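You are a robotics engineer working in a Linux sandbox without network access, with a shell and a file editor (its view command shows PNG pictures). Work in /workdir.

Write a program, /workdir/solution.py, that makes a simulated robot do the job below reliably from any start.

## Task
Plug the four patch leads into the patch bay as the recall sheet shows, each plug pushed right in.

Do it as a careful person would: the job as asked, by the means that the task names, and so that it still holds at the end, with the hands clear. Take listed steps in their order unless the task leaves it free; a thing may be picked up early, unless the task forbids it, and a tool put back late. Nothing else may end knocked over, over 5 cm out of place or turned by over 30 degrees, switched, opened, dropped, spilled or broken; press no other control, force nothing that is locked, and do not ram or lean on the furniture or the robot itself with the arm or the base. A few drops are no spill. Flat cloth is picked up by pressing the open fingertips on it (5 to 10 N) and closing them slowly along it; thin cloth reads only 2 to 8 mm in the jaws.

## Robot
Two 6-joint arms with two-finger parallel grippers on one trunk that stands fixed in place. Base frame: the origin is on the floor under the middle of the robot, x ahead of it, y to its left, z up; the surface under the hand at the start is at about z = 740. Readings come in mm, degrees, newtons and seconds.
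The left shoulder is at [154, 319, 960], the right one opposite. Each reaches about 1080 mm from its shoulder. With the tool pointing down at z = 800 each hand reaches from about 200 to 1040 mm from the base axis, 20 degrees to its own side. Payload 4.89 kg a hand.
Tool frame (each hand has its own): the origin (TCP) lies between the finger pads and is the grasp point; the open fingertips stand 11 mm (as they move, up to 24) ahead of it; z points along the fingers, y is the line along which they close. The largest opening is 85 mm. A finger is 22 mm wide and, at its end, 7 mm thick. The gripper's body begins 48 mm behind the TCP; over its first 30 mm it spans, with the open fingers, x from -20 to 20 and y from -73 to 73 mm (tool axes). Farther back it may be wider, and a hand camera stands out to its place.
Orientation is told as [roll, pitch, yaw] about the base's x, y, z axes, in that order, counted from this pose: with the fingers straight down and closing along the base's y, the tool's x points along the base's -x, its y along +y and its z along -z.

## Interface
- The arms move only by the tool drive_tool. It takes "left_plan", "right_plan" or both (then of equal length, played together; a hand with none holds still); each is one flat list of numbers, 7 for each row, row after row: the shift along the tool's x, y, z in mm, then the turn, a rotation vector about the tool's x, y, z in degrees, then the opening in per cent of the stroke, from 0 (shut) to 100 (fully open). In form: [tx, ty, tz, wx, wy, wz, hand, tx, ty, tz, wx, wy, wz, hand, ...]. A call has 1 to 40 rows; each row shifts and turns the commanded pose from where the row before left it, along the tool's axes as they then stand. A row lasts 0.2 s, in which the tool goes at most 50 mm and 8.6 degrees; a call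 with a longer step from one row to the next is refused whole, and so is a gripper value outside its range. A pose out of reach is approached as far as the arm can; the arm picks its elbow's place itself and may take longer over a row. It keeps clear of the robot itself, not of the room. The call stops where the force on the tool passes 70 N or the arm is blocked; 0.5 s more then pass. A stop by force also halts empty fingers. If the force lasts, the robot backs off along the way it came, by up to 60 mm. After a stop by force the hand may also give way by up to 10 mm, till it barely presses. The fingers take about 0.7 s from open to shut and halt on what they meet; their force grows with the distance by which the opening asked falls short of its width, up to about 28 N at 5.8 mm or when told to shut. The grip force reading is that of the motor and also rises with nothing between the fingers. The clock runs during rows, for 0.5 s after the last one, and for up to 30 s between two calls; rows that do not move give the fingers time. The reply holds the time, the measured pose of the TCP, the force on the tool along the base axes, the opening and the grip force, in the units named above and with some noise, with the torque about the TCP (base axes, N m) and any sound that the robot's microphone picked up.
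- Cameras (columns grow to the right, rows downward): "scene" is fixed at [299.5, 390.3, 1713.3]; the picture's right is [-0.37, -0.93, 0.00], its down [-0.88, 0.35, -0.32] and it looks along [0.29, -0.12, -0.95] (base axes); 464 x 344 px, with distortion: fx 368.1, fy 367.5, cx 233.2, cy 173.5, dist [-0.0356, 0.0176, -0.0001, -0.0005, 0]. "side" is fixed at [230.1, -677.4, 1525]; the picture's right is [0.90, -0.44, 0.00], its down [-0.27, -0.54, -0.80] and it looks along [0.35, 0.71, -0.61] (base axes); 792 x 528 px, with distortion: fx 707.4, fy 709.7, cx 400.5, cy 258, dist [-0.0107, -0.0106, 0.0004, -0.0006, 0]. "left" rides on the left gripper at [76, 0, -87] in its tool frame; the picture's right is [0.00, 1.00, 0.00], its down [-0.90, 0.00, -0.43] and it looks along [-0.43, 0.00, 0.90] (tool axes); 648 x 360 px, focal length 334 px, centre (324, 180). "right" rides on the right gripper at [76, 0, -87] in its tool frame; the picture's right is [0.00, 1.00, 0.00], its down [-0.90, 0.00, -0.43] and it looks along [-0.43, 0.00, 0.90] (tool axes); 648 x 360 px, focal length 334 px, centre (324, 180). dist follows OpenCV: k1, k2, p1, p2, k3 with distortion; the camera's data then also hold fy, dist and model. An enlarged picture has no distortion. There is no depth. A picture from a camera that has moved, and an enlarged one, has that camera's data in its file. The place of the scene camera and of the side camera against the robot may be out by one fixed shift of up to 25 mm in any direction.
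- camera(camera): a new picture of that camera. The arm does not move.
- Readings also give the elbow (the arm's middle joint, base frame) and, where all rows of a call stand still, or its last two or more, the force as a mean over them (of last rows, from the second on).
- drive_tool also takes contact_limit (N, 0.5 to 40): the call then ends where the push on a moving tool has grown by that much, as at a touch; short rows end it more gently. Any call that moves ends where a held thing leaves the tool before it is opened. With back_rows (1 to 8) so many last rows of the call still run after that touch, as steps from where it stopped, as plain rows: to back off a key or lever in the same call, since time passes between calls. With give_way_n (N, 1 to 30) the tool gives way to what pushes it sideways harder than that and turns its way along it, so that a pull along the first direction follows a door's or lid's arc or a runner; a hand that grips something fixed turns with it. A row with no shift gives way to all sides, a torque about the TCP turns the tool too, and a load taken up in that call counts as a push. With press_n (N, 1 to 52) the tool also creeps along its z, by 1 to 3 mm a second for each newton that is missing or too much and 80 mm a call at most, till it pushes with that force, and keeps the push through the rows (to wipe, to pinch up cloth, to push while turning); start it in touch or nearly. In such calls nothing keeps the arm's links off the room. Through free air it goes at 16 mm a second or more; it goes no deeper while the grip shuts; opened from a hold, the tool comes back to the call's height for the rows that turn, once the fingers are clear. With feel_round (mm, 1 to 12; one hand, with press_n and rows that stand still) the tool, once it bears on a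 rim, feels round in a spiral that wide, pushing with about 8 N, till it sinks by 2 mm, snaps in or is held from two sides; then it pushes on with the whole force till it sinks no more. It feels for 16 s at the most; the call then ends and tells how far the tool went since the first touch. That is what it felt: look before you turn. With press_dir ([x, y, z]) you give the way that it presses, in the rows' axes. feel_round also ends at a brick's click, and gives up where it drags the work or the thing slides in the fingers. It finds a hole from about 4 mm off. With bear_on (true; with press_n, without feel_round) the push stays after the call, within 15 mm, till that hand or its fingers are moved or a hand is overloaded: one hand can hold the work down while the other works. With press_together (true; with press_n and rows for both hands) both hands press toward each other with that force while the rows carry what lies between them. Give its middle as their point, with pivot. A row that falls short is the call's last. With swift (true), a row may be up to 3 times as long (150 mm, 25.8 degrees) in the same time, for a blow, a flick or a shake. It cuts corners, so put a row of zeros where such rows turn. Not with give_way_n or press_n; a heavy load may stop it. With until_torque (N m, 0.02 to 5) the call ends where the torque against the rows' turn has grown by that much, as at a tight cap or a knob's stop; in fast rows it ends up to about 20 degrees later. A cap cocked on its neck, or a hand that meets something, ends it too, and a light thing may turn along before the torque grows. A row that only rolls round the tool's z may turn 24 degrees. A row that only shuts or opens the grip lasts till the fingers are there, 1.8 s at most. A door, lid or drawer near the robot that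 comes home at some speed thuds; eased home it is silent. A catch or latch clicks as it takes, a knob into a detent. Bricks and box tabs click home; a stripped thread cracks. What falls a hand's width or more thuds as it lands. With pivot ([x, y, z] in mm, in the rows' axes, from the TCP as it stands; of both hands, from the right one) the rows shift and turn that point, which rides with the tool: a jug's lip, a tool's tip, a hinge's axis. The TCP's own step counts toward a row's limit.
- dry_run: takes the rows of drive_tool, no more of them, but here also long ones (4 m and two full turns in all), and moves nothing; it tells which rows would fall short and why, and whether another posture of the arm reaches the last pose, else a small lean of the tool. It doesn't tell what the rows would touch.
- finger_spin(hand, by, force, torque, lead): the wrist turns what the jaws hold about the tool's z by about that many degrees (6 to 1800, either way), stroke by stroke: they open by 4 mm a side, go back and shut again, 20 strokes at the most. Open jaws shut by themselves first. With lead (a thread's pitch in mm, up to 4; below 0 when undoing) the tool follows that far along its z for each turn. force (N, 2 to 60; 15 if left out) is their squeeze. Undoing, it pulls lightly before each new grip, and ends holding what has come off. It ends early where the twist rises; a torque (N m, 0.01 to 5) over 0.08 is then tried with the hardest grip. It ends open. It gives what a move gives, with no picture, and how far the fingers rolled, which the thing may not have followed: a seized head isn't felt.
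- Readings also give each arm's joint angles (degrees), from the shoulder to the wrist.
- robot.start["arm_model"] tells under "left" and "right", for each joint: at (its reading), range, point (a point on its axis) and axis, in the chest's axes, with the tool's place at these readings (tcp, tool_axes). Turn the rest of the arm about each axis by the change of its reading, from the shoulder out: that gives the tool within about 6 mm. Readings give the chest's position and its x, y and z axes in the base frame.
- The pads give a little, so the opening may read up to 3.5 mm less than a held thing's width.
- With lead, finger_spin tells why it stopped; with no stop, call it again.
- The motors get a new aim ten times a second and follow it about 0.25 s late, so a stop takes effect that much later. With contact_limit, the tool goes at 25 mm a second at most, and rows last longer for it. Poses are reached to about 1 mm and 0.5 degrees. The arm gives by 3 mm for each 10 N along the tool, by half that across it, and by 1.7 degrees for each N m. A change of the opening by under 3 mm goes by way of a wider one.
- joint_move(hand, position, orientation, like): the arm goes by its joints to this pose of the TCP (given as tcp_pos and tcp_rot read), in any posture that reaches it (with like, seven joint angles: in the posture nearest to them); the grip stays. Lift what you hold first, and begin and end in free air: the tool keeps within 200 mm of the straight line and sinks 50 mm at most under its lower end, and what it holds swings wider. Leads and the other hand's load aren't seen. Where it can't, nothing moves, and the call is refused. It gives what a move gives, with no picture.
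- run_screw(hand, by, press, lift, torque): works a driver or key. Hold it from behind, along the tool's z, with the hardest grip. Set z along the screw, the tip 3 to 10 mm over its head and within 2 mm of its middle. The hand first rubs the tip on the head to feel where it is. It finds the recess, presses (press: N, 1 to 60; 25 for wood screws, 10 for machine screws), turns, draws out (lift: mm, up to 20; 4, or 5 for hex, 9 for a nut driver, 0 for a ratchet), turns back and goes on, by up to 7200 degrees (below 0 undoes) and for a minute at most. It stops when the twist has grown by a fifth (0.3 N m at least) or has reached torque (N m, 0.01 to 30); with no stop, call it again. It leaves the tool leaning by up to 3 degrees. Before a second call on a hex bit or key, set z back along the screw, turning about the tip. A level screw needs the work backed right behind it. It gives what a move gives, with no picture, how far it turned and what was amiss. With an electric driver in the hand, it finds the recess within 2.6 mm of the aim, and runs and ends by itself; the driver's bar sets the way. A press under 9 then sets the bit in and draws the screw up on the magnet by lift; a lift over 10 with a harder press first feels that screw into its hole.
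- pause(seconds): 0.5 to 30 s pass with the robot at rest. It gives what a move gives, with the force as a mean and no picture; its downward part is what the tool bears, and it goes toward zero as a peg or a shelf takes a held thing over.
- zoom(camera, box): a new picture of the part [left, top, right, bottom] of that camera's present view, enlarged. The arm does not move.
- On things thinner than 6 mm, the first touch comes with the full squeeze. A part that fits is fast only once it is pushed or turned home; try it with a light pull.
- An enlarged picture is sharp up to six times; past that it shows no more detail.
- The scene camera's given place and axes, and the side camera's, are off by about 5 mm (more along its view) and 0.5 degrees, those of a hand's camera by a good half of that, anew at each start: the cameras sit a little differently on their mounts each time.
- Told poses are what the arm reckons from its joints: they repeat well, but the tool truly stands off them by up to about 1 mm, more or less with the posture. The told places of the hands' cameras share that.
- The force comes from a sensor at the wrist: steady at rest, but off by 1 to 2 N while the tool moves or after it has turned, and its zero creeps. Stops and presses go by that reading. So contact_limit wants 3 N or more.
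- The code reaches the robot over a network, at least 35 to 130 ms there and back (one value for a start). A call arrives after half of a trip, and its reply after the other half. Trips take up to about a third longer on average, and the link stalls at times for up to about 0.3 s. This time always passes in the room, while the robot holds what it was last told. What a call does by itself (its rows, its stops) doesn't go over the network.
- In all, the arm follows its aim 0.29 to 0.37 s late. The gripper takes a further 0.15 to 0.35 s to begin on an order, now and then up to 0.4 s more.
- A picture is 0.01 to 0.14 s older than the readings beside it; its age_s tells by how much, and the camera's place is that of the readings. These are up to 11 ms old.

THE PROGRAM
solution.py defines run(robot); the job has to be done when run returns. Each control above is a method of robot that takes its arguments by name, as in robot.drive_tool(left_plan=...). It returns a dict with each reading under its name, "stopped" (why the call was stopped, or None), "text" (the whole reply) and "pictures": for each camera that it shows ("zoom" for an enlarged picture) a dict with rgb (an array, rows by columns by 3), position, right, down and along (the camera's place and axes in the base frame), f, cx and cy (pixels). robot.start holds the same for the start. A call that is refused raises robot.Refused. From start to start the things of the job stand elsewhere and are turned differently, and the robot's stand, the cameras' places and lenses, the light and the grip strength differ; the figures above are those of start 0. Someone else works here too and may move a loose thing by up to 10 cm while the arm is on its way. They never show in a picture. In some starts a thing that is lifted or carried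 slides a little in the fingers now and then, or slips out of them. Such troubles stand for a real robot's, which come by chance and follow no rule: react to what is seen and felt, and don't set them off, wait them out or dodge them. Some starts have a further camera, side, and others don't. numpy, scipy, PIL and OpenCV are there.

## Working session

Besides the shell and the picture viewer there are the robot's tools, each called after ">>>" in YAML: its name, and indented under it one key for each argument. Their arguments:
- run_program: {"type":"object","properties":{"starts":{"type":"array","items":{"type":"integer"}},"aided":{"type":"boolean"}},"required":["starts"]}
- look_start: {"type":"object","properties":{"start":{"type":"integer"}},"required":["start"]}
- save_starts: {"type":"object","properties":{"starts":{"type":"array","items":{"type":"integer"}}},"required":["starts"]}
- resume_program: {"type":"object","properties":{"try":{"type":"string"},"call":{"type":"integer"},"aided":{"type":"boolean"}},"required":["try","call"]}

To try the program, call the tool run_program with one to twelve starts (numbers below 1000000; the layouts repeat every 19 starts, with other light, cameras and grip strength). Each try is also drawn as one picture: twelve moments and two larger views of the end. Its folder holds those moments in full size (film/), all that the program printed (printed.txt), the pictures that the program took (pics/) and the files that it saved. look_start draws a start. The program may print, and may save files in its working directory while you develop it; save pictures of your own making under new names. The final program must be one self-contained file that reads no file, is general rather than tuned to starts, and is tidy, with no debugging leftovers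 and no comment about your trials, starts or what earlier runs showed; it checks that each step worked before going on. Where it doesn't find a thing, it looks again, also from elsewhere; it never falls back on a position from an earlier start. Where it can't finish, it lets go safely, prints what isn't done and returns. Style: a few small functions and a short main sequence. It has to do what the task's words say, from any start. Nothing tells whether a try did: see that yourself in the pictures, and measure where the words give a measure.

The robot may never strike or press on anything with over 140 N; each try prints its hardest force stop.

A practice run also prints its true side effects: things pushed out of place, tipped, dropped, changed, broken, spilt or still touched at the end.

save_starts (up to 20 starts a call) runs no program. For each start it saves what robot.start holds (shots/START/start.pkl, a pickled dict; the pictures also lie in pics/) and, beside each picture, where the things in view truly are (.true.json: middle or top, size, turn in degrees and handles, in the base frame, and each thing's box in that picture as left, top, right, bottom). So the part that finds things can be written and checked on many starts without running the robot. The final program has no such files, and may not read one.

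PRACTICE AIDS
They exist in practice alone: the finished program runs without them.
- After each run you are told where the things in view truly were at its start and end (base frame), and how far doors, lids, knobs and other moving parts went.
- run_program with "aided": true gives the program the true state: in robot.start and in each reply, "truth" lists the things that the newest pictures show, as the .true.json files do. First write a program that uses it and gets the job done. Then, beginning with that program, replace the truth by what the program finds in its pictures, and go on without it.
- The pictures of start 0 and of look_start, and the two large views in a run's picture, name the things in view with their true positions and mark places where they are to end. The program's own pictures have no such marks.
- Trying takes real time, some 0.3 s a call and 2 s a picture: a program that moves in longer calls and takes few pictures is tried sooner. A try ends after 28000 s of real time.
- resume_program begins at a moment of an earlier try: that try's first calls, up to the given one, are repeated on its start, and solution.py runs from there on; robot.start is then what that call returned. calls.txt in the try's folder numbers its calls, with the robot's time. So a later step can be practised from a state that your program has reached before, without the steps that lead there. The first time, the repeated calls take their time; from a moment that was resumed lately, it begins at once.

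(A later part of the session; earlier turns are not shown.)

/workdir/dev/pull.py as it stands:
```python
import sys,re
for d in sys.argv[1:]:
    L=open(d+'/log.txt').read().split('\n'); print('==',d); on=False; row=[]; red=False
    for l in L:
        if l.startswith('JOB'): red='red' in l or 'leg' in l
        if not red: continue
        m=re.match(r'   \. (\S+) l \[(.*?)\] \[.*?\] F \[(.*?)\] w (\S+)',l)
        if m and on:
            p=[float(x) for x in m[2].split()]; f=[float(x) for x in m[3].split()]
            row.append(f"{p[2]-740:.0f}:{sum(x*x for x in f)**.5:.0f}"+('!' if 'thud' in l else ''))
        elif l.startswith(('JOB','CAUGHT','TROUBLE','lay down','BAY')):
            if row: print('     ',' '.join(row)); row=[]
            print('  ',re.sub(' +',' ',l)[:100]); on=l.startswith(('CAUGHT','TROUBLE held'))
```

```bash
cd /workdir; python dev/pull.py runs/031_* | sed 's/\( [0-9]*:[01]\)\{5,\}$/ .../'
```

```text
== runs/031_start9695
   JOB leg left
   JOB MIC <red [601.7 358. 747. ] [-75. 67. 0.] q0.98> (45, 15, 0, 6.3) True False 2.5
   CAUGHT [ 4.5 -3.2 -4.6] enters at 117.58632344500143
   JOB leg upright False
   TROUBLE held fast [-0.3 -1.6 73.9] 12.021647141718976
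      121:2
   JOB leg upright False
   TROUBLE held fast [ 0.9 -6.7 79.5] 21.064662351910606
      112:1
   TROUBLE the lead is caught or was lost
   BAY MOVED [742.9 165.5 791.5] -3.1065021055677007 -> [766.4 113.9 790. ] 15.924633926739022
   JOB MIC <red [572. 130.9 747. ] [-93. -37. 0.] q0.97> (45, 30, 0, 6.3) True False 2.6
   CAUGHT [ 5.4 1.5 -5. ] enters at 90.56574981925064
   JOB leg upright False
   lay down at <red [557.9 115.5 747. ] [ 0. -100. 0.] q1.00>
   BAY MOVED [766.4 113.9 790. ] 15.924633926739022 -> [767.8 116.5 790. ] 13.79002898335963
== runs/031_start9714
   JOB leg left
   JOB MIC <red [593.6 347.7 747. ] [-82. 57. 0.] q0.96> (55, 30, 0, 6.3) True False 2.7
   CAUGHT [ 4.3 -3.1 -3.5] enters at 116.9949608754251
   JOB leg upright False
   TROUBLE held fast [-0.1 -1.6 72.4] 9.63379468330107
      163:0
   JOB leg upright False
   TROUBLE held fast [0. 0. 0.] 2.745906043549196
      192:1
   TROUBLE the lead is caught or was lost
   BAY MOVED [743.2 168. 790.9] -2.6955977359571355 -> [727.8 159.7 790. ] 8.24142144891976
   JOB MIC <red [628.1 151. 747. ] [-60. -80. 0.] q0.97> (-30, 0, 8, 4.0) False False 7.4
   CAUGHT [-0.4 1. -3.4] enters at 39.078186872948066
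   JOB leg upright False
   TROUBLE held fast [19.5 22.2 69.2] 10.943491216243562
      64:5
   JOB leg upright False
   TROUBLE held fast [ 5.3 -2.5 70.3] 6.122907805936653
      72:12
   TROUBLE the lead is caught or was lost
   BAY MOVED [727.8 159.7 790. ] 8.24142144891976 -> [729.9 154.3 790. ] 12.76325947148527
   JOB MIC <red [536.2 170.1 757.4] [-93. 13. -33.] q0.99> (45, 0, 0, 11.0) True False -0.7
   CAUGHT [ 2. 1.9 -1.7] enters at 77.9133856476813
   JOB leg upright False
   lay down at <red [558.2 118. 747. ] [ 0. -100. 0.] q1.00>
== runs/031_start9733
   JOB leg left
   JOB MIC <red [590.9 344.4 747. ] [-83. 55. -0.] q0.98> (55, 30, 0, 6.3) True False 2.8
   CAUGHT [ 3.8 -3.3 -3.9] enters at 115.72422266054525
   JOB leg upright False
   TROUBLE held fast [-0.5 -0.1 72.3] 8.03305670339753
      126:1
   JOB leg upright False
   TROUBLE held fast [0. 0. 0.] 3.529872518944558
      196:0
   TROUBLE the lead is caught or was lost
   BAY MOVED [742.4 167.1 790.4] -3.1624577528800515 -> [718.7 152.2 790. ] 12.27683928227649
   JOB MIC <red [588.1 142.1 747. ] [-84. -54. -0.] q0.97> (35, 0, 0, 6.3) True False 3.3
   CAUGHT [ 0.4 1.7 -2.1] enters at 49.3308621970344
   JOB leg upright False
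   TROUBLE the lead is caught or was lost
   BAY MOVED [718.7 152.2 790. ] 12.27683928227649 -> [712.1 144.3 790. ] 18.864436775200296
   JOB MIC <red [559.4 188. 749.3] [-96. -26. -14.] q0.99> (45, 0, 0, 8.5) True False 0.1
   CAUGHT [ 2.9 0.7 -3.4] enters at 18.406649470187876
   JOB leg upright False
   TROUBLE the lead is caught or was lost
== runs/031_start9752
   JOB leg right
   JOB MIC <red [568.1 294.5 747. ] [-87. 49. 0.] q0.96> (45, -15, 0, 6.3) True False 2.6
   CAUGHT [ 5.6 -2.4 -4.6] enters at 58.04758374894225
   JOB leg upright False
   TROUBLE held fast [-0.1 0.6 72. ] 11.745637488020817
      142:1
   JOB leg upright False
   TROUBLE held fast [ 0.1 -0.2 72.3] 9.817331613019904
      161:0
   TROUBLE the lead is caught or was lost
   BAY MOVED [743.7 167.8 790.5] -3.0176289677358588 -> [737.4 160.9 790. ] 4.373722153791196
   JOB MIC <red [647.6 132.8 747. ] [ 29. -96. -0.] q0.90> (45, 30, 0, 6.3) True False 2.9
   CAUGHT [ 0.8 1.3 -3. ] enters at 85.81719095066394
   JOB leg upright False
   lay down at <red [558.7 117.8 747. ] [ 0. -100. 0.] q1.00>
   BAY MOVED [737.4 160.9 790. ] 4.373722153791196 -> [742.9 166.3 790. ] -1.4157075092136908
== runs/031_start9771
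   JOB leg left
   JOB MIC <red [594.9 353.3 747. ] [-78. 62. 0.] q0.99> (55, 30, 0, 6.3) True False 2.9
   CAUGHT [ 4.3 -3.8 -5. ] enters at 115.40873402963079
   JOB leg upright False
   TROUBLE held fast [ 0.1 -1. 71.6] 8.929165694509202
      131:1
   JOB leg upright False
   TROUBLE held fast [ 0.5 -0.7 31.1] 9.60260381354974
      154:1
   TROUBLE the lead is caught or was lost
   BAY MOVED [741.8 168.1 789.7] -3.2531128646743266 -> [721.6 156.3 790. ] 10.099669614880026
   JOB MIC <red [584.5 151.6 747. ] [-88. -47. -0.] q0.99> (35, 15, 0, 6.3) True False 2.9
   CAUGHT [ 1.4 0.6 -2.9] enters at 44.392584009729624
   JOB leg upright False
   TROUBLE held fast [10.9 6.4 71.7] 11.837651794169316
      74:2
   JOB leg upright False
   TROUBLE the lead is caught or was lost
   BAY MOVED [721.6 156.3 790. ] 10.099669614880026 -> [713.1 139.9 790. ] 21.287240586733706
   JOB MIC <red [615.5 103.3 747. ] [-88. -47. -0.] q0.99> (-30, 0, 0, 6.3) False False 6.3
   CAUGHT [-0.9 2.5 -1.7] enters at 13.78236174946223
   JOB leg upright False
   TROUBLE held fast [ 0.3 -0.4 68.4] 12.022063050907693
      141:1
   JOB leg upright False
   TROUBLE held fast [ 0.6 -0.3 66.7] 11.574973002128342
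      168:1
   TROUBLE the lead is caught or was lost
   BAY MOVED [713.1 139.9 790. ] 21.287240586733706 -> [720.5 100. 790. ] 45.71462780300791
== runs/031_start9790
   JOB leg right
   JOB MIC <red [562.6 289.3 747. ] [-90. 44. -0.] q0.98> (45, -30, 0, 6.3) True False 2.8
   CAUGHT [ 5.7 -2.1 -3.9] enters at 58.33897796011616
   JOB leg upright True
   TROUBLE the lead is caught or was lost
   BAY MOVED [742.3 167.3 790. ] -2.9655016237251735 -> [739.5 165.5 790. ] -0.982200127237735
   JOB MIC <red [650.5 326.7 760.1] [-91. -15. -39.] q0.90> (45, 0, 8, 11.0) False False 7.5
   CAUGHT [-0.1 -2.9 -2.5] enters at 114.80108924802815
   JOB leg upright True
   TROUBLE held fast [ 0.4 0.1 72.3] 11.06480908104609
      174:1
   JOB leg upright True
   lay down at <red [557.3 317.3 747. ] [ 0. 100. 0.] q1.00>
   BAY MOVED [739.5 165.5 790. ] -0.982200127237735 -> [745.3 165.9 790. ] -1.277536931433623
== runs/031_start9809
   JOB leg right
   JOB MIC <red [563.7 291.4 747. ] [-89. 45. -0.] q0.97> (45, -15, 0, 6.3) True False 2.5
   CAUGHT [ 5.5 -2.1 -4.1] enters at 58.451124993712575
   JOB leg upright False
   TROUBLE the lead is caught or was lost
   JOB MIC <red [701.9 390. 756.7] [ 2. 95. -31.] q0.98> (45, 0, -25, 11.0) True False -0.5
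   CAUGHT [-0.3 -3.2 -2.5] enters at 67.25753845219963
   JOB leg upright False
   lay down at <red [557.7 119. 747. ] [ 0. -100. 0.] q1.00>
   BAY MOVED [742.7 169. 790.7] -2.9477530616052 -> [752.1 172.9 790. ] -8.443832026408998
== runs/031_start9828
   JOB leg left
   JOB MIC <red [594.4 352. 747. ] [-79. 62. -0.] q1.00> (45, 30, 0, 6.3) True False 5.5
   CAUGHT [ 4.5 -3.1 -3.8] enters at 114.2153287241886
   JOB leg upright False
   TROUBLE held fast [-0.3 -0.5 72.6] 7.9987499023284885
      132:1
   JOB leg upright False
   TROUBLE the lead is caught or was lost
   BAY MOVED [742.1 168.3 790.4] -3.015746593174453 -> [727.2 160.6 790. ] 6.417727274433175
   JOB MIC <red [552.7 202.2 747. ] [-100. 2. -0.] q0.98> (35, 0, 0, 6.3) True False 1.8
   CAUGHT [ 5.9 0.4 -5.8] enters at 58.91785198074251
   JOB leg upright False
   lay down at <red [557.1 118.3 747. ] [ 0. -100. 0.] q1.00>
== runs/031_start9847
   JOB leg right
   JOB MIC <red [558.8 277.9 747. ] [-95. 32. -0.] q0.98> (45, -15, 0, 6.3) True False 1.5
   CAUGHT [ 6.4 -1.4 -4.8] enters at 58.561122922223525
   JOB leg upright False
   TROUBLE held fast [-0.7 -0.3 73. ] 9.565563234854496
      140:0
   JOB leg upright False
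   lay down at <red [557.4 117.4 747. ] [ 0. -100. 0.] q1.00>
== runs/031_start9866
   JOB leg left
   JOB MIC <red [595.3 348.7 747. ] [-81. 59. -0.] q0.95> (55, 30, 0, 6.3) True False 2.7
   CAUGHT [ 5. -3.9 -4.1] enters at 115.78499834407013
   JOB leg upright False
   TROUBLE held fast [-0.2 -0.5 73. ] 8.55277732669336
      127:2
   JOB leg upright False
   lay down at <red [558.1 117.2 747. ] [ 0. -100. 0.] q1.00>
   TROUBLE the hand was stopped on its way
   BAY MOVED [743.1 167.2 789.9] -2.8367299845124845 -> [696.3 127.6 790. ] 32.29529699966942
```

```bash
cd /workdir; ls; ls dev; wc -l dev/p*.py; cat dev/p5_act.py
```

```text
dev
dev_backup_009
dev_backup_011
dev_backup_013
dev_backup_018
dev_backup_022
dev_backup_024
dev_backup_025
dev_backup_028
pics
runs
shots
solution.py
start0
base.py
build.sh
data5.py
dbg.py
det.py
e1.py
e2.py
e3.py
e4.py
e40.py
e41.py
e42.py
e43.py
e44.py
e5.py
ed.py
exp1.py
exp2.py
final.py
final_solution.py
geo1.py
geo2.py
lg.sh
lib.py
log.txt
m.png
m1.png
mont.py
p0_head.py
p1_bay.py
p2_arm.py
p3_see.py
p4_plan.py
p5_act.py
pull.py
rd.py
resume.py
scenes0.png
scenes1.png
sum.sh
surv.py
sv.py
sv2.py
t1.py
t10.py
t11.py
t12.py
t13.py
t14.py
t15.py
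t16.py
t17.py
t18.py
t19.py
t2.py
t20.py
t21.py
t22.py
t23.py
t24.py
t25.py
t26.py
t27.py
t28.py
t29.py
t3.py
t30.py
t31.py
t32.py
t33.py
t34.py
t35.py
t36.py
t37.py
t38.py
t39.py
t4.py
t5.py
t6.py
t7.py
t8.py
t9.py
util.py
x5.py
   97 dev/p0_head.py
   91 dev/p1_bay.py
  149 dev/p2_arm.py
  254 dev/p3_see.py
  268 dev/p4_plan.py
  412 dev/p5_act.py
   13 dev/pull.py
 1284 total


# ---------------------------------------------------------------- moving and looking

def path_clearance(room, poses, opening, held=None):
    positions, axes = np.array([p for p, _ in poses]), np.array([tool_axes(r) for _, r in poses])
    return room.clearance(positions, axes, opening, held).min()


def route_to(hand, room, goal, level, held):
    """A way to the goal pose that crosses the table no lower than level."""
    start, routes = (hand.position, hand.rpy), []
    for inward in (0.0, 0.5, 1.0):
        raised = [(p + max(level - p[2], 0) * np.array([-inward, -0.2 * inward, 1]), r) for p, r in (start, goal)]
        front = np.array([room.home[0] - 210, room.home[1] + 40, level])
        for via in ([], [(front, (start[1] + goal[1]) / 2)], [(front, start[1]), (front, goal[1])]):
            routes.append(between([start, raised[0], *via, raised[1], goal], 25.0 if held else 45.0))
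    route = max(routes, key=lambda poses: min(path_clearance(room, poses, hand.width, held), 0.0))
    dbg_route(room, route, routes, path_clearance(room, route, hand.width, held))
    if path_clearance(room, route, hand.width, held) < min(path_clearance(room, [start], hand.width, held), 0) - 30:
        raise Trouble("the arm has no room on its way")
    return route


def travel(hand, room, position, rpy, level=1010.0, held=None):
    """Takes the hand to a pose, gently among the leads. After a touch it lifts and tries once more."""
    careful = lambda pose: bool(held or room.views and pose[0][2] < LOOPS_Z)
    for _ in range(2):
        route = route_to(hand, room, (np.asarray(position, float), np.asarray(rpy, float)), level, held)
        if all(hand.follow(list(poses), rest=2, **{"contact_limit": GENTLE} if slow else {})
               for slow, poses in groupby(route, key=careful)):
            return
        if held and (np.linalg.norm(hand.force) > 6 or hand.width < 1.5):
            break
    raise Trouble("the hand was stopped on its way")


def go_and_see(hand, room, target, distance, rpy, below=-10.0):
    """Aims the camera at target, from a place nearer to the robot where that is out of reach."""
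    position, rpy = viewpoint(target, distance, rpy, below)
    for _ in range(30):
        if path_clearance(room, [(position, rpy)], hand.opening) > 5:
            break
        position = position - [8, 0, 3]
    travel(hand, room, position, rpy, level=1010.0 if room.views else position[2])


def measure_bay(hand, bay):
    """Looks at the bay from close by and sets the hand camera right by its jacks; None if they don't show."""
    pictures = []
    for distance, rpy in ((300, [0, 0, 0]), (200, [0, 10, -60]), (200, [0, -20, 0]), (200, [0, 10, 60])):
        with suppress(Trouble):
            go_and_see(hand, Room(bay), bay.origin, distance, np.add(rpy, [0, 0, bay.yaw]), 8.0)
            pictures.append(hand.look().picture)
    result = calibrate(pictures, bay)
    if not result:
        return None
    bay, hand.mount = result
    hand.white = label_white(View(pictures[0], hand.mount), bay)
    return bay


def find_bay(robot, hand):
    """Seeks the bay in the scene picture, then with the hand camera from several places; None if it isn't found."""
    bay, score = spot_bay(View(robot.start["pictures"]["scene"]), [750, 200], 350)
    hand.move([*hand.position[:2], 1070], [0, 0, 0])
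    for x, y in ((650, 180), (780, 180), (700, 0), (700, 300), (720, 160)):
        if score < 0.6:
            hand.move(*viewpoint([x, y, TABLE_Z], 520, [0, 0, 0], -10.0), rest=2)
            bay, score = spot_bay(hand.look(), [x, y], 250)
        if score >= 0.6 and (bay := measure_bay(hand, bay)):
            return bay
        score = 0.0
    return None


def follow_bay(room):
    """Notes whether the bay has been moved, and which of its plugs have come out."""
    matches = [spot_bay(view, room.bay.origin, 130) for view in room.views[1::2]]
    bay, holes = refit_bay(room.views, room.bay)
    for other, more in (refit_bay(room.views, match) for match, score in matches if score > 0.33):
        if sum(more.values()) > sum(holes.values()) + 2:
            bay, holes = other, more
    shift = np.linalg.norm(bay.to_base(JACKS) - room.bay.to_base(JACKS), axis=1).max()
    if sum(holes.values()) > 3 and shift > 5:
        dbg("BAY MOVED", room.bay.origin, room.bay.yaw, "->", bay.origin, bay.yaw)
        room.bay = bay
    dbg("bay", [round(s, 2) for _, s in matches], bay.origin - room.bay.origin, round(bay.yaw - room.bay.yaw, 1), dict(holes))
    for jack in [jack for jack in room.filled if holes[jack] > 1]:
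        if colour_share(room.views, room.plug_in(jack)) < (0.08 if holes[jack] == 2 else 0.3):
            dbg("TROUBLE out", jack)
            room.filled.discard(jack)
            room.seated.discard(jack)


def survey(hand, room, yaw):
    """Looks at the table from four sides and notes where the bay and the leads are."""
    views, near = [], sum(plug.centre[0] > room.home[0] - 200 for plug in room.loose)
    behind = any(room.missed[colour] % 2 for colour in SHEET if room.tied(colour))
    middle = room.home[:2] + [55 if behind else -45 * (near + len(room.filled) < len(ORDER)), 0]
    for x, y, distance, pitch, roll in ((-90, 60, 500, -22, 0), (-85, 50, 530, 0, 20),
                                        (-70, 70, 470, 14, 0), (-85, 170, 520, 0, 0)):
        go_and_see(hand, room, [*middle + [x, y], TABLE_Z], distance, [roll, pitch, yaw])
        if hand.opening:
            hand.grip(0.0)
        if hand.width > 1.5:
            travel(hand, room, [*room.home[:2] + [-170, 40], LOOPS_Z], [0, 0, 0])
            raise Trouble("a lead has come along in the fingers")
        views.append(hand.look())
    first, room.views = not room.views, views
    follow_bay(room)
    room.clouds, spots = find_clouds(views, room.home)
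    room.loose = [plug for colour in SHEET for plug in find_plugs(
        views, colour, spots[colour], [room.plug_in(jack) for jack in room.tied(colour)], room.doubted)]
    room.loose = [plug for plug in room.loose if plug.quality > 0.85 or plug.centre[1] > room.home[1] - 200]
    for plug, jack in product(room.loose, ORDER):
        if plug.colour == room.plug_in(jack).colour and np.linalg.norm(plug.centre - room.plug_in(jack, 5).centre) < 9:
            room.loose.remove(plug)
            room.filled.add(jack)
    for colour in SHEET:
        missing = len(room.tied(colour)) + sum(plug.colour == colour for plug in room.loose) < 2
        room.missed[colour] = missing * (room.missed[colour] + 1)
    if first:
        room.wall = find_wall(views[-1], room.bay) or room.wall
        room.kit = min([room.kit] + [plug.centre[1] - 40 for plug in room.loose])
    dbg_survey(hand, room)


def inspect(hand, room):
    """Looks at the plugs from low down, and doubts those that stand too high."""
    views = []
    for yaw in (-25, 25):
        go_and_see(hand, room, room.bay.origin + UP * 15, 300, [0, -30, room.bay.yaw + yaw], -5.0)
        views.append(hand.look())
    room.seated -= {jack for jack in ORDER if (standing_height(views, room.plug_in(jack)) or 0) > 3}


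# ---------------------------------------------------------------- handling a plug

def draw_back(hand, distance):
    """Takes the open hand back along its fingers; where a cable holds it, by another way first."""
    for way in (None, UP, -hand.axes[:, 1], hand.axes[:, 1], [-1, 0, 0]):
        if way is not None:
            hand.move(hand.position + 40 * np.array(way), step=20.0, contact_limit=LIGHT)
        start = hand.position
        if hand.move(start - hand.axes[:, 2] * distance, step=20.0, contact_limit=LIGHT):
            return
        dbg("TROUBLE caught")
        distance = max(distance - np.linalg.norm(hand.position - start), 30)
        hand.move(hand.position + hand.axes[:, 2] * 15, contact_limit=LIGHT)


def let_go(hand, distance):
    hand.grip(max(OPENING, hand.width))
    draw_back(hand, distance)


def back_off(hand):
    """Sets down what the hand holds and draws back."""
    if not hand.opening and hand.width > 1.5:
        hand.move([*hand.position[:2], min(hand.position[2], TABLE_Z + 30)], step=10.0, contact_limit=4)
    let_go(hand, 60)


def confirm(hand, room, grasp):
    """The grasp set right by a close look at the plug."""
    plugs = room.loose + [room.plug_in(jack) for jack in room.filled]
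    others = [p for p in plugs if p.colour == grasp.plug.colour and np.linalg.norm(p.centre - grasp.plug.centre) > 10]
    *views, view = blanked(room.views + [hand.look()], others)
    plug = fit_plug(views + [view, view], grasp.plug)
    dbg("close look", grasp.plug, "->", plug, Patch(view, plug).quality(plug), "true", dbg_near(hand, plug))
    if (Patch(view, plug).quality(plug) or 0) < 0.6:
        room.doubted.append(grasp.plug.centre)
        raise Trouble("the plug isn't where it was seen")
    return Grasp(settled(room, plug), *grasp.style)


def pick(hand, room, grasp, jack):
    """Takes the plug and lifts it a little."""
    hand.opening = grasp.opening
    travel(hand, room, grasp.position + grasp.back * APPROACH, tool_rpy(grasp.axes))
    least, most = (1.5, 9.5) if grasp.on_cable else (11.5, 16.5)
    if not grasp.on_cable and jack not in room.filled:
        grasp = confirm(hand, room, grasp)
    poses = between([(hand.position, hand.rpy), (grasp.position + grasp.back * 8, tool_rpy(grasp.axes))], 15.0)
    if not hand.follow(poses, contact_limit=GENTLE):
        raise Trouble("something lies in the way to the plug")
    hand.move(grasp.position, tool_rpy(grasp.axes), step=4.0, contact_limit=6)
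    hand.grip(0.0)
    way = UP if grasp.plug.centre[2] > room.bay.origin[2] else unit(grasp.back + UP)
    lifted = hand.position + way * 35
    for _ in range(2):
        if not least < hand.width < most + 4 or hand.move(lifted, step=15.0, contact_limit=18) or hand.force[2] < -6:
            break
    if not least < hand.width < most or np.linalg.norm(hand.position - lifted) > 8:
        raise Trouble("the plug didn't come up with the fingers")
    hand.move(hand.position + way * 35, step=15.0, contact_limit=3.5)
    hand.held = grasp.held


def advance(hand, room, position, limit, step=15.0):
    """Moves straight toward position as far as the arm has room; tells whether nothing held it."""
    poses = between([(hand.position, hand.rpy), (position, hand.rpy)], step)
    poses = takewhile(lambda pose: path_clearance(room, [pose], hand.width) > -6, poses)
    return hand.follow(poses, contact_limit=limit)


def ease_out(hand, room, foot):
    """Draws a caught lead straight up from foot. Where the bay comes up with it, sets that down again in time."""
    height = min(np.linalg.norm(hand.position - foot) - 25, HANG_Z - TABLE_Z)
    hand.move(foot + UP * height, [0, 0, hand.rpy[2]], step=20.0, contact_limit=GENTLE)
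    unloaded = hand.position
    for _ in range(40):
        advance(hand, room, np.append(foot[:2], hand.position[2] + 12), GENTLE, step=6.0)
        pull = np.linalg.norm(hand.force)
        if pull < 6:
            unloaded = hand.position
        if pull > 20 or hand.width < 1.5 or hand.position[2] > min(unloaded[2] + 66, FREE_Z - 40):
            break
    if pull > 2.5:
        dbg("TROUBLE held fast", hand.position - unloaded, pull)
        hand.move(unloaded - UP * 15, step=4.0)
    return pull <= 2.5


def hoist(hand, room, plug):
    """Lifts a loose lead till it hangs free of any that it crosses.

    One that runs under the bay may lie round a foot: it is drawn up on its own side of that, so as not to wind it on.
    """
    slack = lambda: np.linalg.norm(hand.force) < 2.5
    for _ in range(4):
        if slack() and advance(hand, room, [*hand.position[:2], FREE_Z], 3.5) and slack():
            return
    path = room.bay.from_base(trace_cable(room.views, plug, 26))
    y = path[np.maximum((abs(path[:, :2]) - BAY_HALF).max(1), 8).argmin(), 1]
    dbg("CAUGHT", hand.force, "enters at", y)
    places = [[-70, np.clip(y, -85, 85), -BAY_HEIGHT], [-70, 0, -BAY_HEIGHT]]
    if not any(ease_out(hand, room, foot) for foot in room.bay.to_base(places)) or hand.width < 1.5:
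        raise Trouble("the lead is caught or was lost")


def lay_down(hand, room, curl):
    """Puts the held plug on the table. A loose lead is drawn along as it comes down, so that it lands stretched."""
    held, spot = hand.held, free_spot(room, hand.held, curl)
    dbg("lay down at", spot)
    position, axes = tool_for(held, spot, UP)
    if room.tied(held.colour):
        travel(hand, room, position + UP * 50, tool_rpy(axes), LOW_Z, held)
    else:
        above = position + spot.way * (200 if dangles(held) else -200) + UP * 260
        travel(hand, room, above, tool_rpy(axes) * UP, HANG_Z, held)
        hand.move(position + UP * 25, tool_rpy(axes), step=20.0, contact_limit=GENTLE)
    advance(hand, room, position, LIGHT, step=5.0)
    room.laid[held.colour] += 1
    room.loose = []
    let_go(hand, APPROACH)


def press(hand, force, rows, **options):
    """Presses straight down; tells whether the plug was heard to snap in."""
    hand.heard = ""
    hand.drive([STILL] * rows, press_n=force, press_dir=(-hand.axes[2]).tolist(), **options)
    return "snap" in hand.heard


def sticks(hand):
    """Whether the held plug resists a light pull."""
    press(hand, 1, 5)
    return hand.width > 11.5 and not hand.move(hand.position + UP * 10, step=2.0, contact_limit=5)


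def aim(hand, room):
    """Whether the bay is about where it was seen; sets it right where its jacks show a little off."""
    view = hand.look()
    holes = spot_holes(view, room.bay, 8)
    if holes:
        rays = view.ray(np.array(list(holes.values())))
        places = view.position + rays * (room.bay.origin - view.position)[2] / rays[:, 2:]
        shift = np.median(places - room.bay.to_base(JACKS[list(holes)]), axis=0)
        dbg("aim", shift, len(holes))
        if len(holes) > 1 and np.linalg.norm(shift) > 2:
            room.bay = Frame(room.bay.origin + shift, room.bay.yaw)
    return bool(holes) or len(room.filled) > 4


def enter(hand, room, jack, back):
    """From over the jack, pushes the held plug in and lets go of it; tells whether it went in."""
    position, axes = tool_for(hand.held, room.plug_in(jack, PIN_LENGTH + 3), back)
    hand.move(position, tool_rpy(axes), step=8.0, contact_limit=GENTLE)
    snapped = press(hand, 17, 5, feel_round=6)
    if not snapped and not sticks(hand):
        hand.move(position + UP * 9, step=8.0, contact_limit=18)
        return False
    snapped = snapped or press(hand, 18, 10)
    dbg("pressed", hand.position - position + UP * 32, snapped)
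    room.filled.add(jack)
    room.laid[hand.held.colour] = room.fished[hand.held.colour] = 0
    let_go(hand, 110)
    if (standing_height([hand.look()], room.plug_in(jack)) or 0) < 4 and snapped:
        room.seated.add(jack)
    return True


def insert(hand, watcher, room, jack):
    """Carries the held plug to the jack and puts it in. Where that fails, the plug is still held.

    A loose lead is lifted till its other plug hangs; let down far out, that ends propped against the bay.
    """
    colour = hand.held.colour
    for level in (LOW_Z if room.tied(colour) else HANG_Z, LOW_Z, LOW_Z):
        back, cost = best_insertion(room, hand.held, jack)
        dbg("insert", jack, "back", back, cost)
        if cost == np.inf:
            break
        position, axes = tool_for(hand.held, room.plug_in(jack, HOVER), back)
        lane, rpy = position + back * room.lane(colour), tool_rpy(axes)
        travel(hand, room, lane, rpy, level, hand.held)
        if hand.width > 11.5 and watcher.check(hand) < 5:
            arrived = hand.move(position, step=15.0, contact_limit=LIGHT) and aim(hand, room)
            if arrived and enter(hand, room, jack, back):
                return True
            dbg("TROUBLE no entry")
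            room.tried[colour].append((position, axes))
            hand.move(lane, rpy, step=15.0, contact_limit=LIGHT)
        if hand.width < 11.5 or np.linalg.norm(hand.position - lane) > 10:
            raise Trouble("the plug was lost on its way")
    return False


def push_home(hand, room, jack):
    """Takes a plug that stands in its jack by the neck, and pushes on the end of its body."""
    home = room.plug_in(jack)
    way = hold(home.colour, 50, 0.0).way
    held = Plug(home.colour, [9, 0, 22] + (BODY_LENGTH / 2 + 5) * way, way)
    back, cost = best_insertion(room.without(jack), held, jack)
    dbg("JOB push home", jack, round(cost, 1))
    room.pushed[jack] += 1
    if cost == np.inf:
        raise Trouble("there is no room to push the plug home")
    position, axes = tool_for(held, home, back)
    hand.opening = OPENING
    travel(hand, room, position - axes[:, 2] * 80, tool_rpy(axes))
    height = standing_height([hand.look()], home) or 0
    hand.move(position + UP * max(height, 0), step=10.0, contact_limit=GENTLE)
    hand.grip(0.0)
    if hand.width < 3:
        room.filled.remove(jack)
    elif press(hand, 24, 12) or (hand.width < 10 and hand.position[2] < position[2] + 1.3):
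        room.seated.add(jack)
    dbg("pushed", hand.position - position, hand.width, jack in room.seated)
    let_go(hand, 110)


# ---------------------------------------------------------------- the job

def work(hand, watcher, room):
    """Does the next thing that is left to do; tells whether it found any."""
    jack = None if room.strays() else min(room.filled - room.seated, key=ORDER.index, default=None)
    if jack and room.pushed[jack] < 2:
        push_home(hand, room, jack)
        return True
    if any(room.missed[colour] == 1 and room.tied(colour) for colour in SHEET):
        return False
    jack, grasp = (jack, pulling_grasp(room, jack)) if jack else next_job(room)
    if grasp:
        dbg("JOB", jack, grasp.plug, grasp.style, grasp.direct, grasp.on_cable, round(grasp.cost, 1))
        room.pushed[jack] = 0
        room.fished[grasp.plug.colour] += grasp.on_cable
        room.pulled[grasp.plug.colour] += jack in room.filled
        room.tried[grasp.plug.colour].append((grasp.position, grasp.axes))
        room.seated.discard(jack)
        pick(hand, room, grasp, jack)
        room.filled.discard(jack)
        if not room.tied(grasp.plug.colour):
            hoist(hand, room, grasp.plug)
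        if not (grasp.direct and insert(hand, watcher, room, jack)):
            lay_down(hand, room, bend(room, grasp) or 1)
    return bool(grasp)


def plug_all(hand, watcher, room):
    """Looks and works by turns, till all plugs are home or nothing helps any more."""
    stalls = 0
    for _ in range(50):
        try:
            survey(hand, room, (0, -30, 30)[stalls % 3])
            if len(room.seated) == len(ORDER):
                inspect(hand, room)
            if len(room.seated) == len(ORDER) or stalls > 8:
                return
            if hand.reply["time"] > 2400: return  # dbg
            stalls = 0 if work(hand, watcher, room) else stalls + 1
        except (Trouble, hand.robot.Refused):
            dbg("TROUBLE", __import__("sys").exc_info()[1])
            stalls += 1
            back_off(hand)


def run(robot):
    hand, watcher = Arm(robot, "left"), Watcher(robot)
    bay = find_bay(robot, hand)
    if not bay:
        print("Not done: the patch bay wasn't found.")
        return
    room = Room(bay)
    watcher.take_post(bay)
    plug_all(hand, watcher, room)
    hand.move(hand.position + [-80, 0, 0], contact_limit=GENTLE)
    hand.move([*hand.position[:2], 1080], contact_limit=GENTLE)
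    missing = [jack for jack in ORDER if jack not in room.seated]
    print("Not done: no plug is home in " + ", ".join(missing) if missing else "All four leads are plugged in.")
```

```bash
cd /workdir; cat dev/p0_head.py dev/p2_arm.py
```

```text
"""Plugs four patch leads into the patch bay as the recall sheet shows, with the left hand."""
from collections import Counter
from contextlib import suppress
from copy import copy
from itertools import groupby, product, takewhile

import cv2
import numpy as np
from scipy.optimize import least_squares
from scipy.spatial import cKDTree
from scipy.spatial.transform import Rotation

# What the recall sheet says, and the bay's labels (back row, front row; left to right).
SHEET = {"red": ("MIC", "COMP"), "yellow": ("BASS", "CH 3"),
         "blue": ("KEYS", "CH 1"), "green": ("AMP", "ECHO")}
LABELS = ["MIC", "BASS", "KEYS", "DRUM", "AMP", "ECHO", "COMP", "CH 1", "CH 2", "CH 3"]
ORDER = ["KEYS", "CH 1", "AMP", "BASS", "CH 3", "MIC", "COMP", "ECHO"]

# Sizes in mm. The bay's frame lies in the middle of its panel: x to the back, y to the left.
TABLE_Z = 740.0
BAY_HALF = np.array([56.0, 110.0])
BAY_HEIGHT = 50.0
JACKS = np.array([[x, y, 0.0] for x in (22, -22) for y in (74, 37, 0, -37, -74)])
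PIN_LENGTH = 29.0
BODY_LENGTH, BODY_RADIUS = 31.0, 7.0
GRIP_BACK, OPENING, APPROACH, HOVER = 6.0, 25.0, 70.0, 41.0
LOW_Z, LOOPS_Z, HANG_Z, FREE_Z = 845.0, 950.0, 1030.0, 1180.0
GENTLE, LIGHT = 9, 5
AZIMUTHS = np.arange(-80, 81, 10.0)
CAMERA = np.array([76.0, 0.0, -87.0])
SHOULDER = np.array([60.0, 420.0, 960.0])
STILL = [0.0] * 6
UP = np.array([0.0, 0.0, 1.0])
TOOL_DOWN = np.diag([-1.0, 1.0, -1.0])


# ---------------------------------------------------------------- geometry

def unit(v):
    return v / np.linalg.norm(v, axis=-1, keepdims=True)


def turn(axis, degrees):
    return Rotation.from_rotvec(np.radians(degrees) * np.asarray(axis, float)).as_matrix()


def tool_axes(rpy):
    return Rotation.from_euler("xyz", rpy, degrees=True).as_matrix() @ TOOL_DOWN


def tool_rpy(axes):
    return Rotation.from_matrix(axes @ TOOL_DOWN).as_euler("xyz", degrees=True)


class Frame:
    """A level frame, given by its origin and its turn about the vertical."""

    def __init__(self, origin, yaw):
        self.origin, self.yaw, self.axes = np.array(origin, float), float(yaw), turn(UP, yaw)

    def to_base(self, points):
        return self.origin + np.asarray(points, float) @ self.axes.T

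    def from_base(self, points):
        return (np.asarray(points, float) - self.origin) @ self.axes

    def grid(self, xs, ys):
        x, y = np.meshgrid(xs, ys, indexing="ij")
        return self.to_base(np.stack([x, y, 0 * x], -1))


class View:
    """A picture with its camera; mount is a correction (shift, turn) in the camera's axes."""

    def __init__(self, picture, mount=np.zeros(6)):
        self.picture, self.rgb = picture, picture["rgb"]
        axes = np.column_stack([picture[k] for k in ("right", "down", "along")])
        self.position = np.asarray(picture["position"], float) + axes @ mount[:3]
        self.axes = axes @ turn(mount[3:], 1.0)
        self.focal = np.array([picture["f"], picture.get("fy", picture["f"])])
        self.centre = np.array([picture["cx"], picture["cy"]]) - 0.5
        self.dist = picture.get("dist", (0.0, 0.0))

    def project(self, points):
        local = (points - self.position) @ self.axes
        flat = local[..., :2] / np.maximum(local[..., 2:], 1.0)
        r2 = np.minimum((flat ** 2).sum(-1, keepdims=True), 2.0)
        return flat * (1 + self.dist[0] * r2 + self.dist[1] * r2 ** 2) * self.focal + self.centre

    def ray(self, pixels):
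        flat = (pixels - self.centre) / self.focal
        return unit(flat @ self.axes[:, :2].T + self.axes[:, 2])

    def sample(self, image, points, outside=0.0):
        """The image's values where a two-dimensional array of points shows."""
        pixels = self.project(points).astype(np.float32)
        return cv2.remap(image, pixels, None, cv2.INTER_LINEAR, borderValue=(outside,) * 3)


# ---------------------------------------------------------------- the arms

class Trouble(Exception):
    """A step didn't work out."""


class Arm:
    """One arm. A pose is a position and [roll, pitch, yaw]; moves start from the measured pose."""

    def __init__(self, robot, side):
        self.robot, self.side, self.heard, self.held = robot, side, "", None
        self.mount, self.white = np.zeros(6), np.zeros(2)
        self.take(robot.start)
        self.opening = self.width

    def take(self, reply):
        self.position = np.array(reply[self.side + "_tcp_pos"], float)
        self.rpy = np.array(reply[self.side + "_tcp_rot"], float)
        self.axes = tool_axes(self.rpy)
        self.force = np.array(reply[self.side + "_force"], float)
        self.width = reply[self.side + "_gripper_width"]
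        self.heard += "".join(line for line in reply["text"].splitlines() if line.startswith("heard"))
        self.reply = reply  # dbg

    def drive(self, rows, **options):
        """Runs the rows; tells whether they ran to their end.

        The force reading drifts as the wrist turns, so a guarded move goes in calls that each turn only a little.
        """
        percent, limit = float(np.clip(self.opening / 0.85, 0, 100)), options.get("contact_limit", np.inf)
        while rows:
            turned = np.cumsum(np.linalg.norm(np.array(rows[:40])[:, 3:], axis=1))
            count = max((turned < 3.5 * limit).sum(), 1)
            plan, rows = [float(x) for row in rows[:count] for x in (*row, percent)], rows[count:]
            reply = self.robot.drive_tool(**{self.side + "_plan": plan}, **options)
            self.take(reply)
            dbg_log(self, options)
            if reply["stopped"] or (rows and np.linalg.norm(self.force) > limit):
                return False
        return True

    def follow(self, poses, rest=1, **options):
        rows, position, axes = [], self.position, self.axes
        for point, rpy in poses:
            turned = tool_axes(rpy)
            spin = Rotation.from_matrix(axes.T @ turned).as_rotvec(degrees=True)
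            rows.append([*axes.T @ (point - position), *spin])
            position, axes = point, turned
        return self.drive(rows + [STILL] * rest, **options)

    def move(self, position, rpy=None, step=30.0, **options):
        goal = (position, self.rpy if rpy is None else rpy)
        return self.follow(between([(self.position, self.rpy), goal], step), **options)

    def grip(self, opening):
        self.opening = opening
        self.drive([STILL] * 2)

    def look(self, box=None):
        reply = self.robot.zoom(camera=self.side, box=box) if box else self.robot.camera(camera=self.side)
        dbg_picture(self, reply)
        view = View(reply["pictures"]["zoom" if box else self.side], self.mount)
        view.masks = colour_masks(view.rgb, self.white)
        view.clear = clear_of_fingers(view, self.position, self.axes, self.width)
        return view


class Watcher(Arm):
    """The right arm. It holds its camera beside the bay, to see how a plug sits in the other hand."""

    def __init__(self, robot):
        super().__init__(robot, "right")
        self.field = None
        self.move([400, -380, 1120], [0, 0, 0])

    def take_post(self, bay):
        self.move(*viewpoint(bay.origin - [70, 0, 0], 560, [0, -54, 85], -12.0), rest=3)
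        self.field = self.look()
        picture = self.close_up(bay.origin, 110).picture
        self.mount = second_mount(picture, bay)
        self.white = label_white(View(picture, self.mount), bay)

    def close_up(self, point, size):
        half = size * self.field.focal[0] / np.linalg.norm(point - self.field.position) * np.array([1.8, 1.0])
        centre = np.clip(self.field.project(point), half, self.field.rgb.shape[1::-1] - half)
        return self.look(np.round([*centre - half, *centre + half]).astype(int).tolist())

    def check(self, hand):
        """Sets hand.held right; gives how far off its pin's tip was."""
        before, view = hand.held, self.close_up(hand.position, 65)
        view.clear = clear_of_fingers(view, hand.position, hand.axes, hand.width) | (view.masks[before.colour] > 0.5)
        seen = held_pose(view, hand.position, hand.axes, before)
        dbg_held(hand, before, seen)
        if seen.quality < 0.35:
            return 0.0
        hand.held = seen if 0 < slant_of(seen) < 80 else before
        return np.linalg.norm(seen.at(45) - before.at(45))


def between(stops, step):
    """Poses, one a row, along straight lines through the stops."""
    poses = []
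    for start, end in zip(stops, stops[1:]):
        (p0, r0), (p1, r1) = np.array(start, float), np.array(end, float)
        angle = np.sqrt((r1 - r0) @ (r1 - r0) + 1.8 * abs(np.prod((r1 - r0)[::2])))
        count = np.ceil(max(np.linalg.norm(p1 - p0) / step, angle / min(8.4, step / 4)))
        poses += [(p0 + (p1 - p0) * t, r0 + (r1 - r0) * t) for t in np.arange(1, count + 1) / max(count, 1)]
    return poses


def viewpoint(target, distance, rpy, below):
    """The tool pose whose camera sees target from that far, so many degrees below its axis."""
    angle = np.radians(25.5 + below)
    sight = np.array([-np.sin(angle), 0, np.cos(angle)])
    return np.asarray(target) - tool_axes(rpy) @ (CAMERA + sight * distance), np.array(rpy, float)


def hand_spheres(opening):
    """The hand as rows of x, y, z and radius in the tool's axes; the fingertips come first."""
    h = opening / 2
    finger = [[x, y, 24, 0] for x in (-11, 11) for y in (h, h + 7.5)]
    finger += [[x, h + 3.75, z, 4] for x in (-7, 0, 7) for z in (19, 11, 3)]
    finger += [[x, h + y, z, 9] for x in (-7, 7) for y, z in ((14, -5), (22, -18))]
    finger += [[x, h + 7 + (6 - h) * t, -20 - 57 * t, 9] for x in (-12, 12) for t in (0, 0.25, 0.5, 0.75)]
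    finger += [[0, h + 25.5 + (31.5 - h) * t, -27 - 39 * t, 13] for t in (0, 0.33, 0.67, 1)]
    body = [[0, 12, -95, 39], [0, -12, -95, 39], [0, 0, -125, 45], [-50, 0, -112, 24], [82, 0, -100, 28],
            [63, 0, -122, 18], [45, 0, -140, 18]] + [[0, 0, z, 50] for z in (-165, -200, -235, -262)]
    return np.array([[x, side * y, z, r] for x, y, z, r in finger for side in (1, -1)] + body, float)


def arm_spheres(positions, axes):
    """The left wrist and forearm for many tool poses, and by how much each is within the arm's reach."""
    wrist = positions - 242 * axes[..., 2] - SHOULDER
    swing = np.arctan2(wrist[:, 1], wrist[:, 0]) + np.arcsin(134 / np.maximum(np.hypot(*wrist.T[:2]), 134))
    out = np.stack([np.cos(swing), np.sin(swing), 0 * swing], -1)
    left = np.cross(UP, out)
    neck = unit(np.cross(axes[..., 2], left))
    knuckle = wrist - 100 * neck
    end = knuckle + 134 * left
    span = np.linalg.norm(end, axis=1, keepdims=True)
    ahead = (span ** 2 + 425 ** 2 - 392 ** 2) / (2 * span)
    elbow = (ahead * end + np.sqrt(np.maximum(425 ** 2 - ahead ** 2, 0)) * np.cross(end, left)) / span
    centres = [knuckle - 12 * left, knuckle + 67 * left, end + 8 * left]
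    centres += [end + (elbow - end) * t for t in (0.15, 0.3, 0.5)]
    roll = np.degrees(np.arccos(np.clip(-(neck * axes[..., 0]).sum(-1), -1, 1)))
    spare = np.minimum(np.minimum(806 - span[:, 0], span[:, 0] - 250), 3 * (168 - roll))
    return np.stack(centres, 1) + SHOULDER, spare
```

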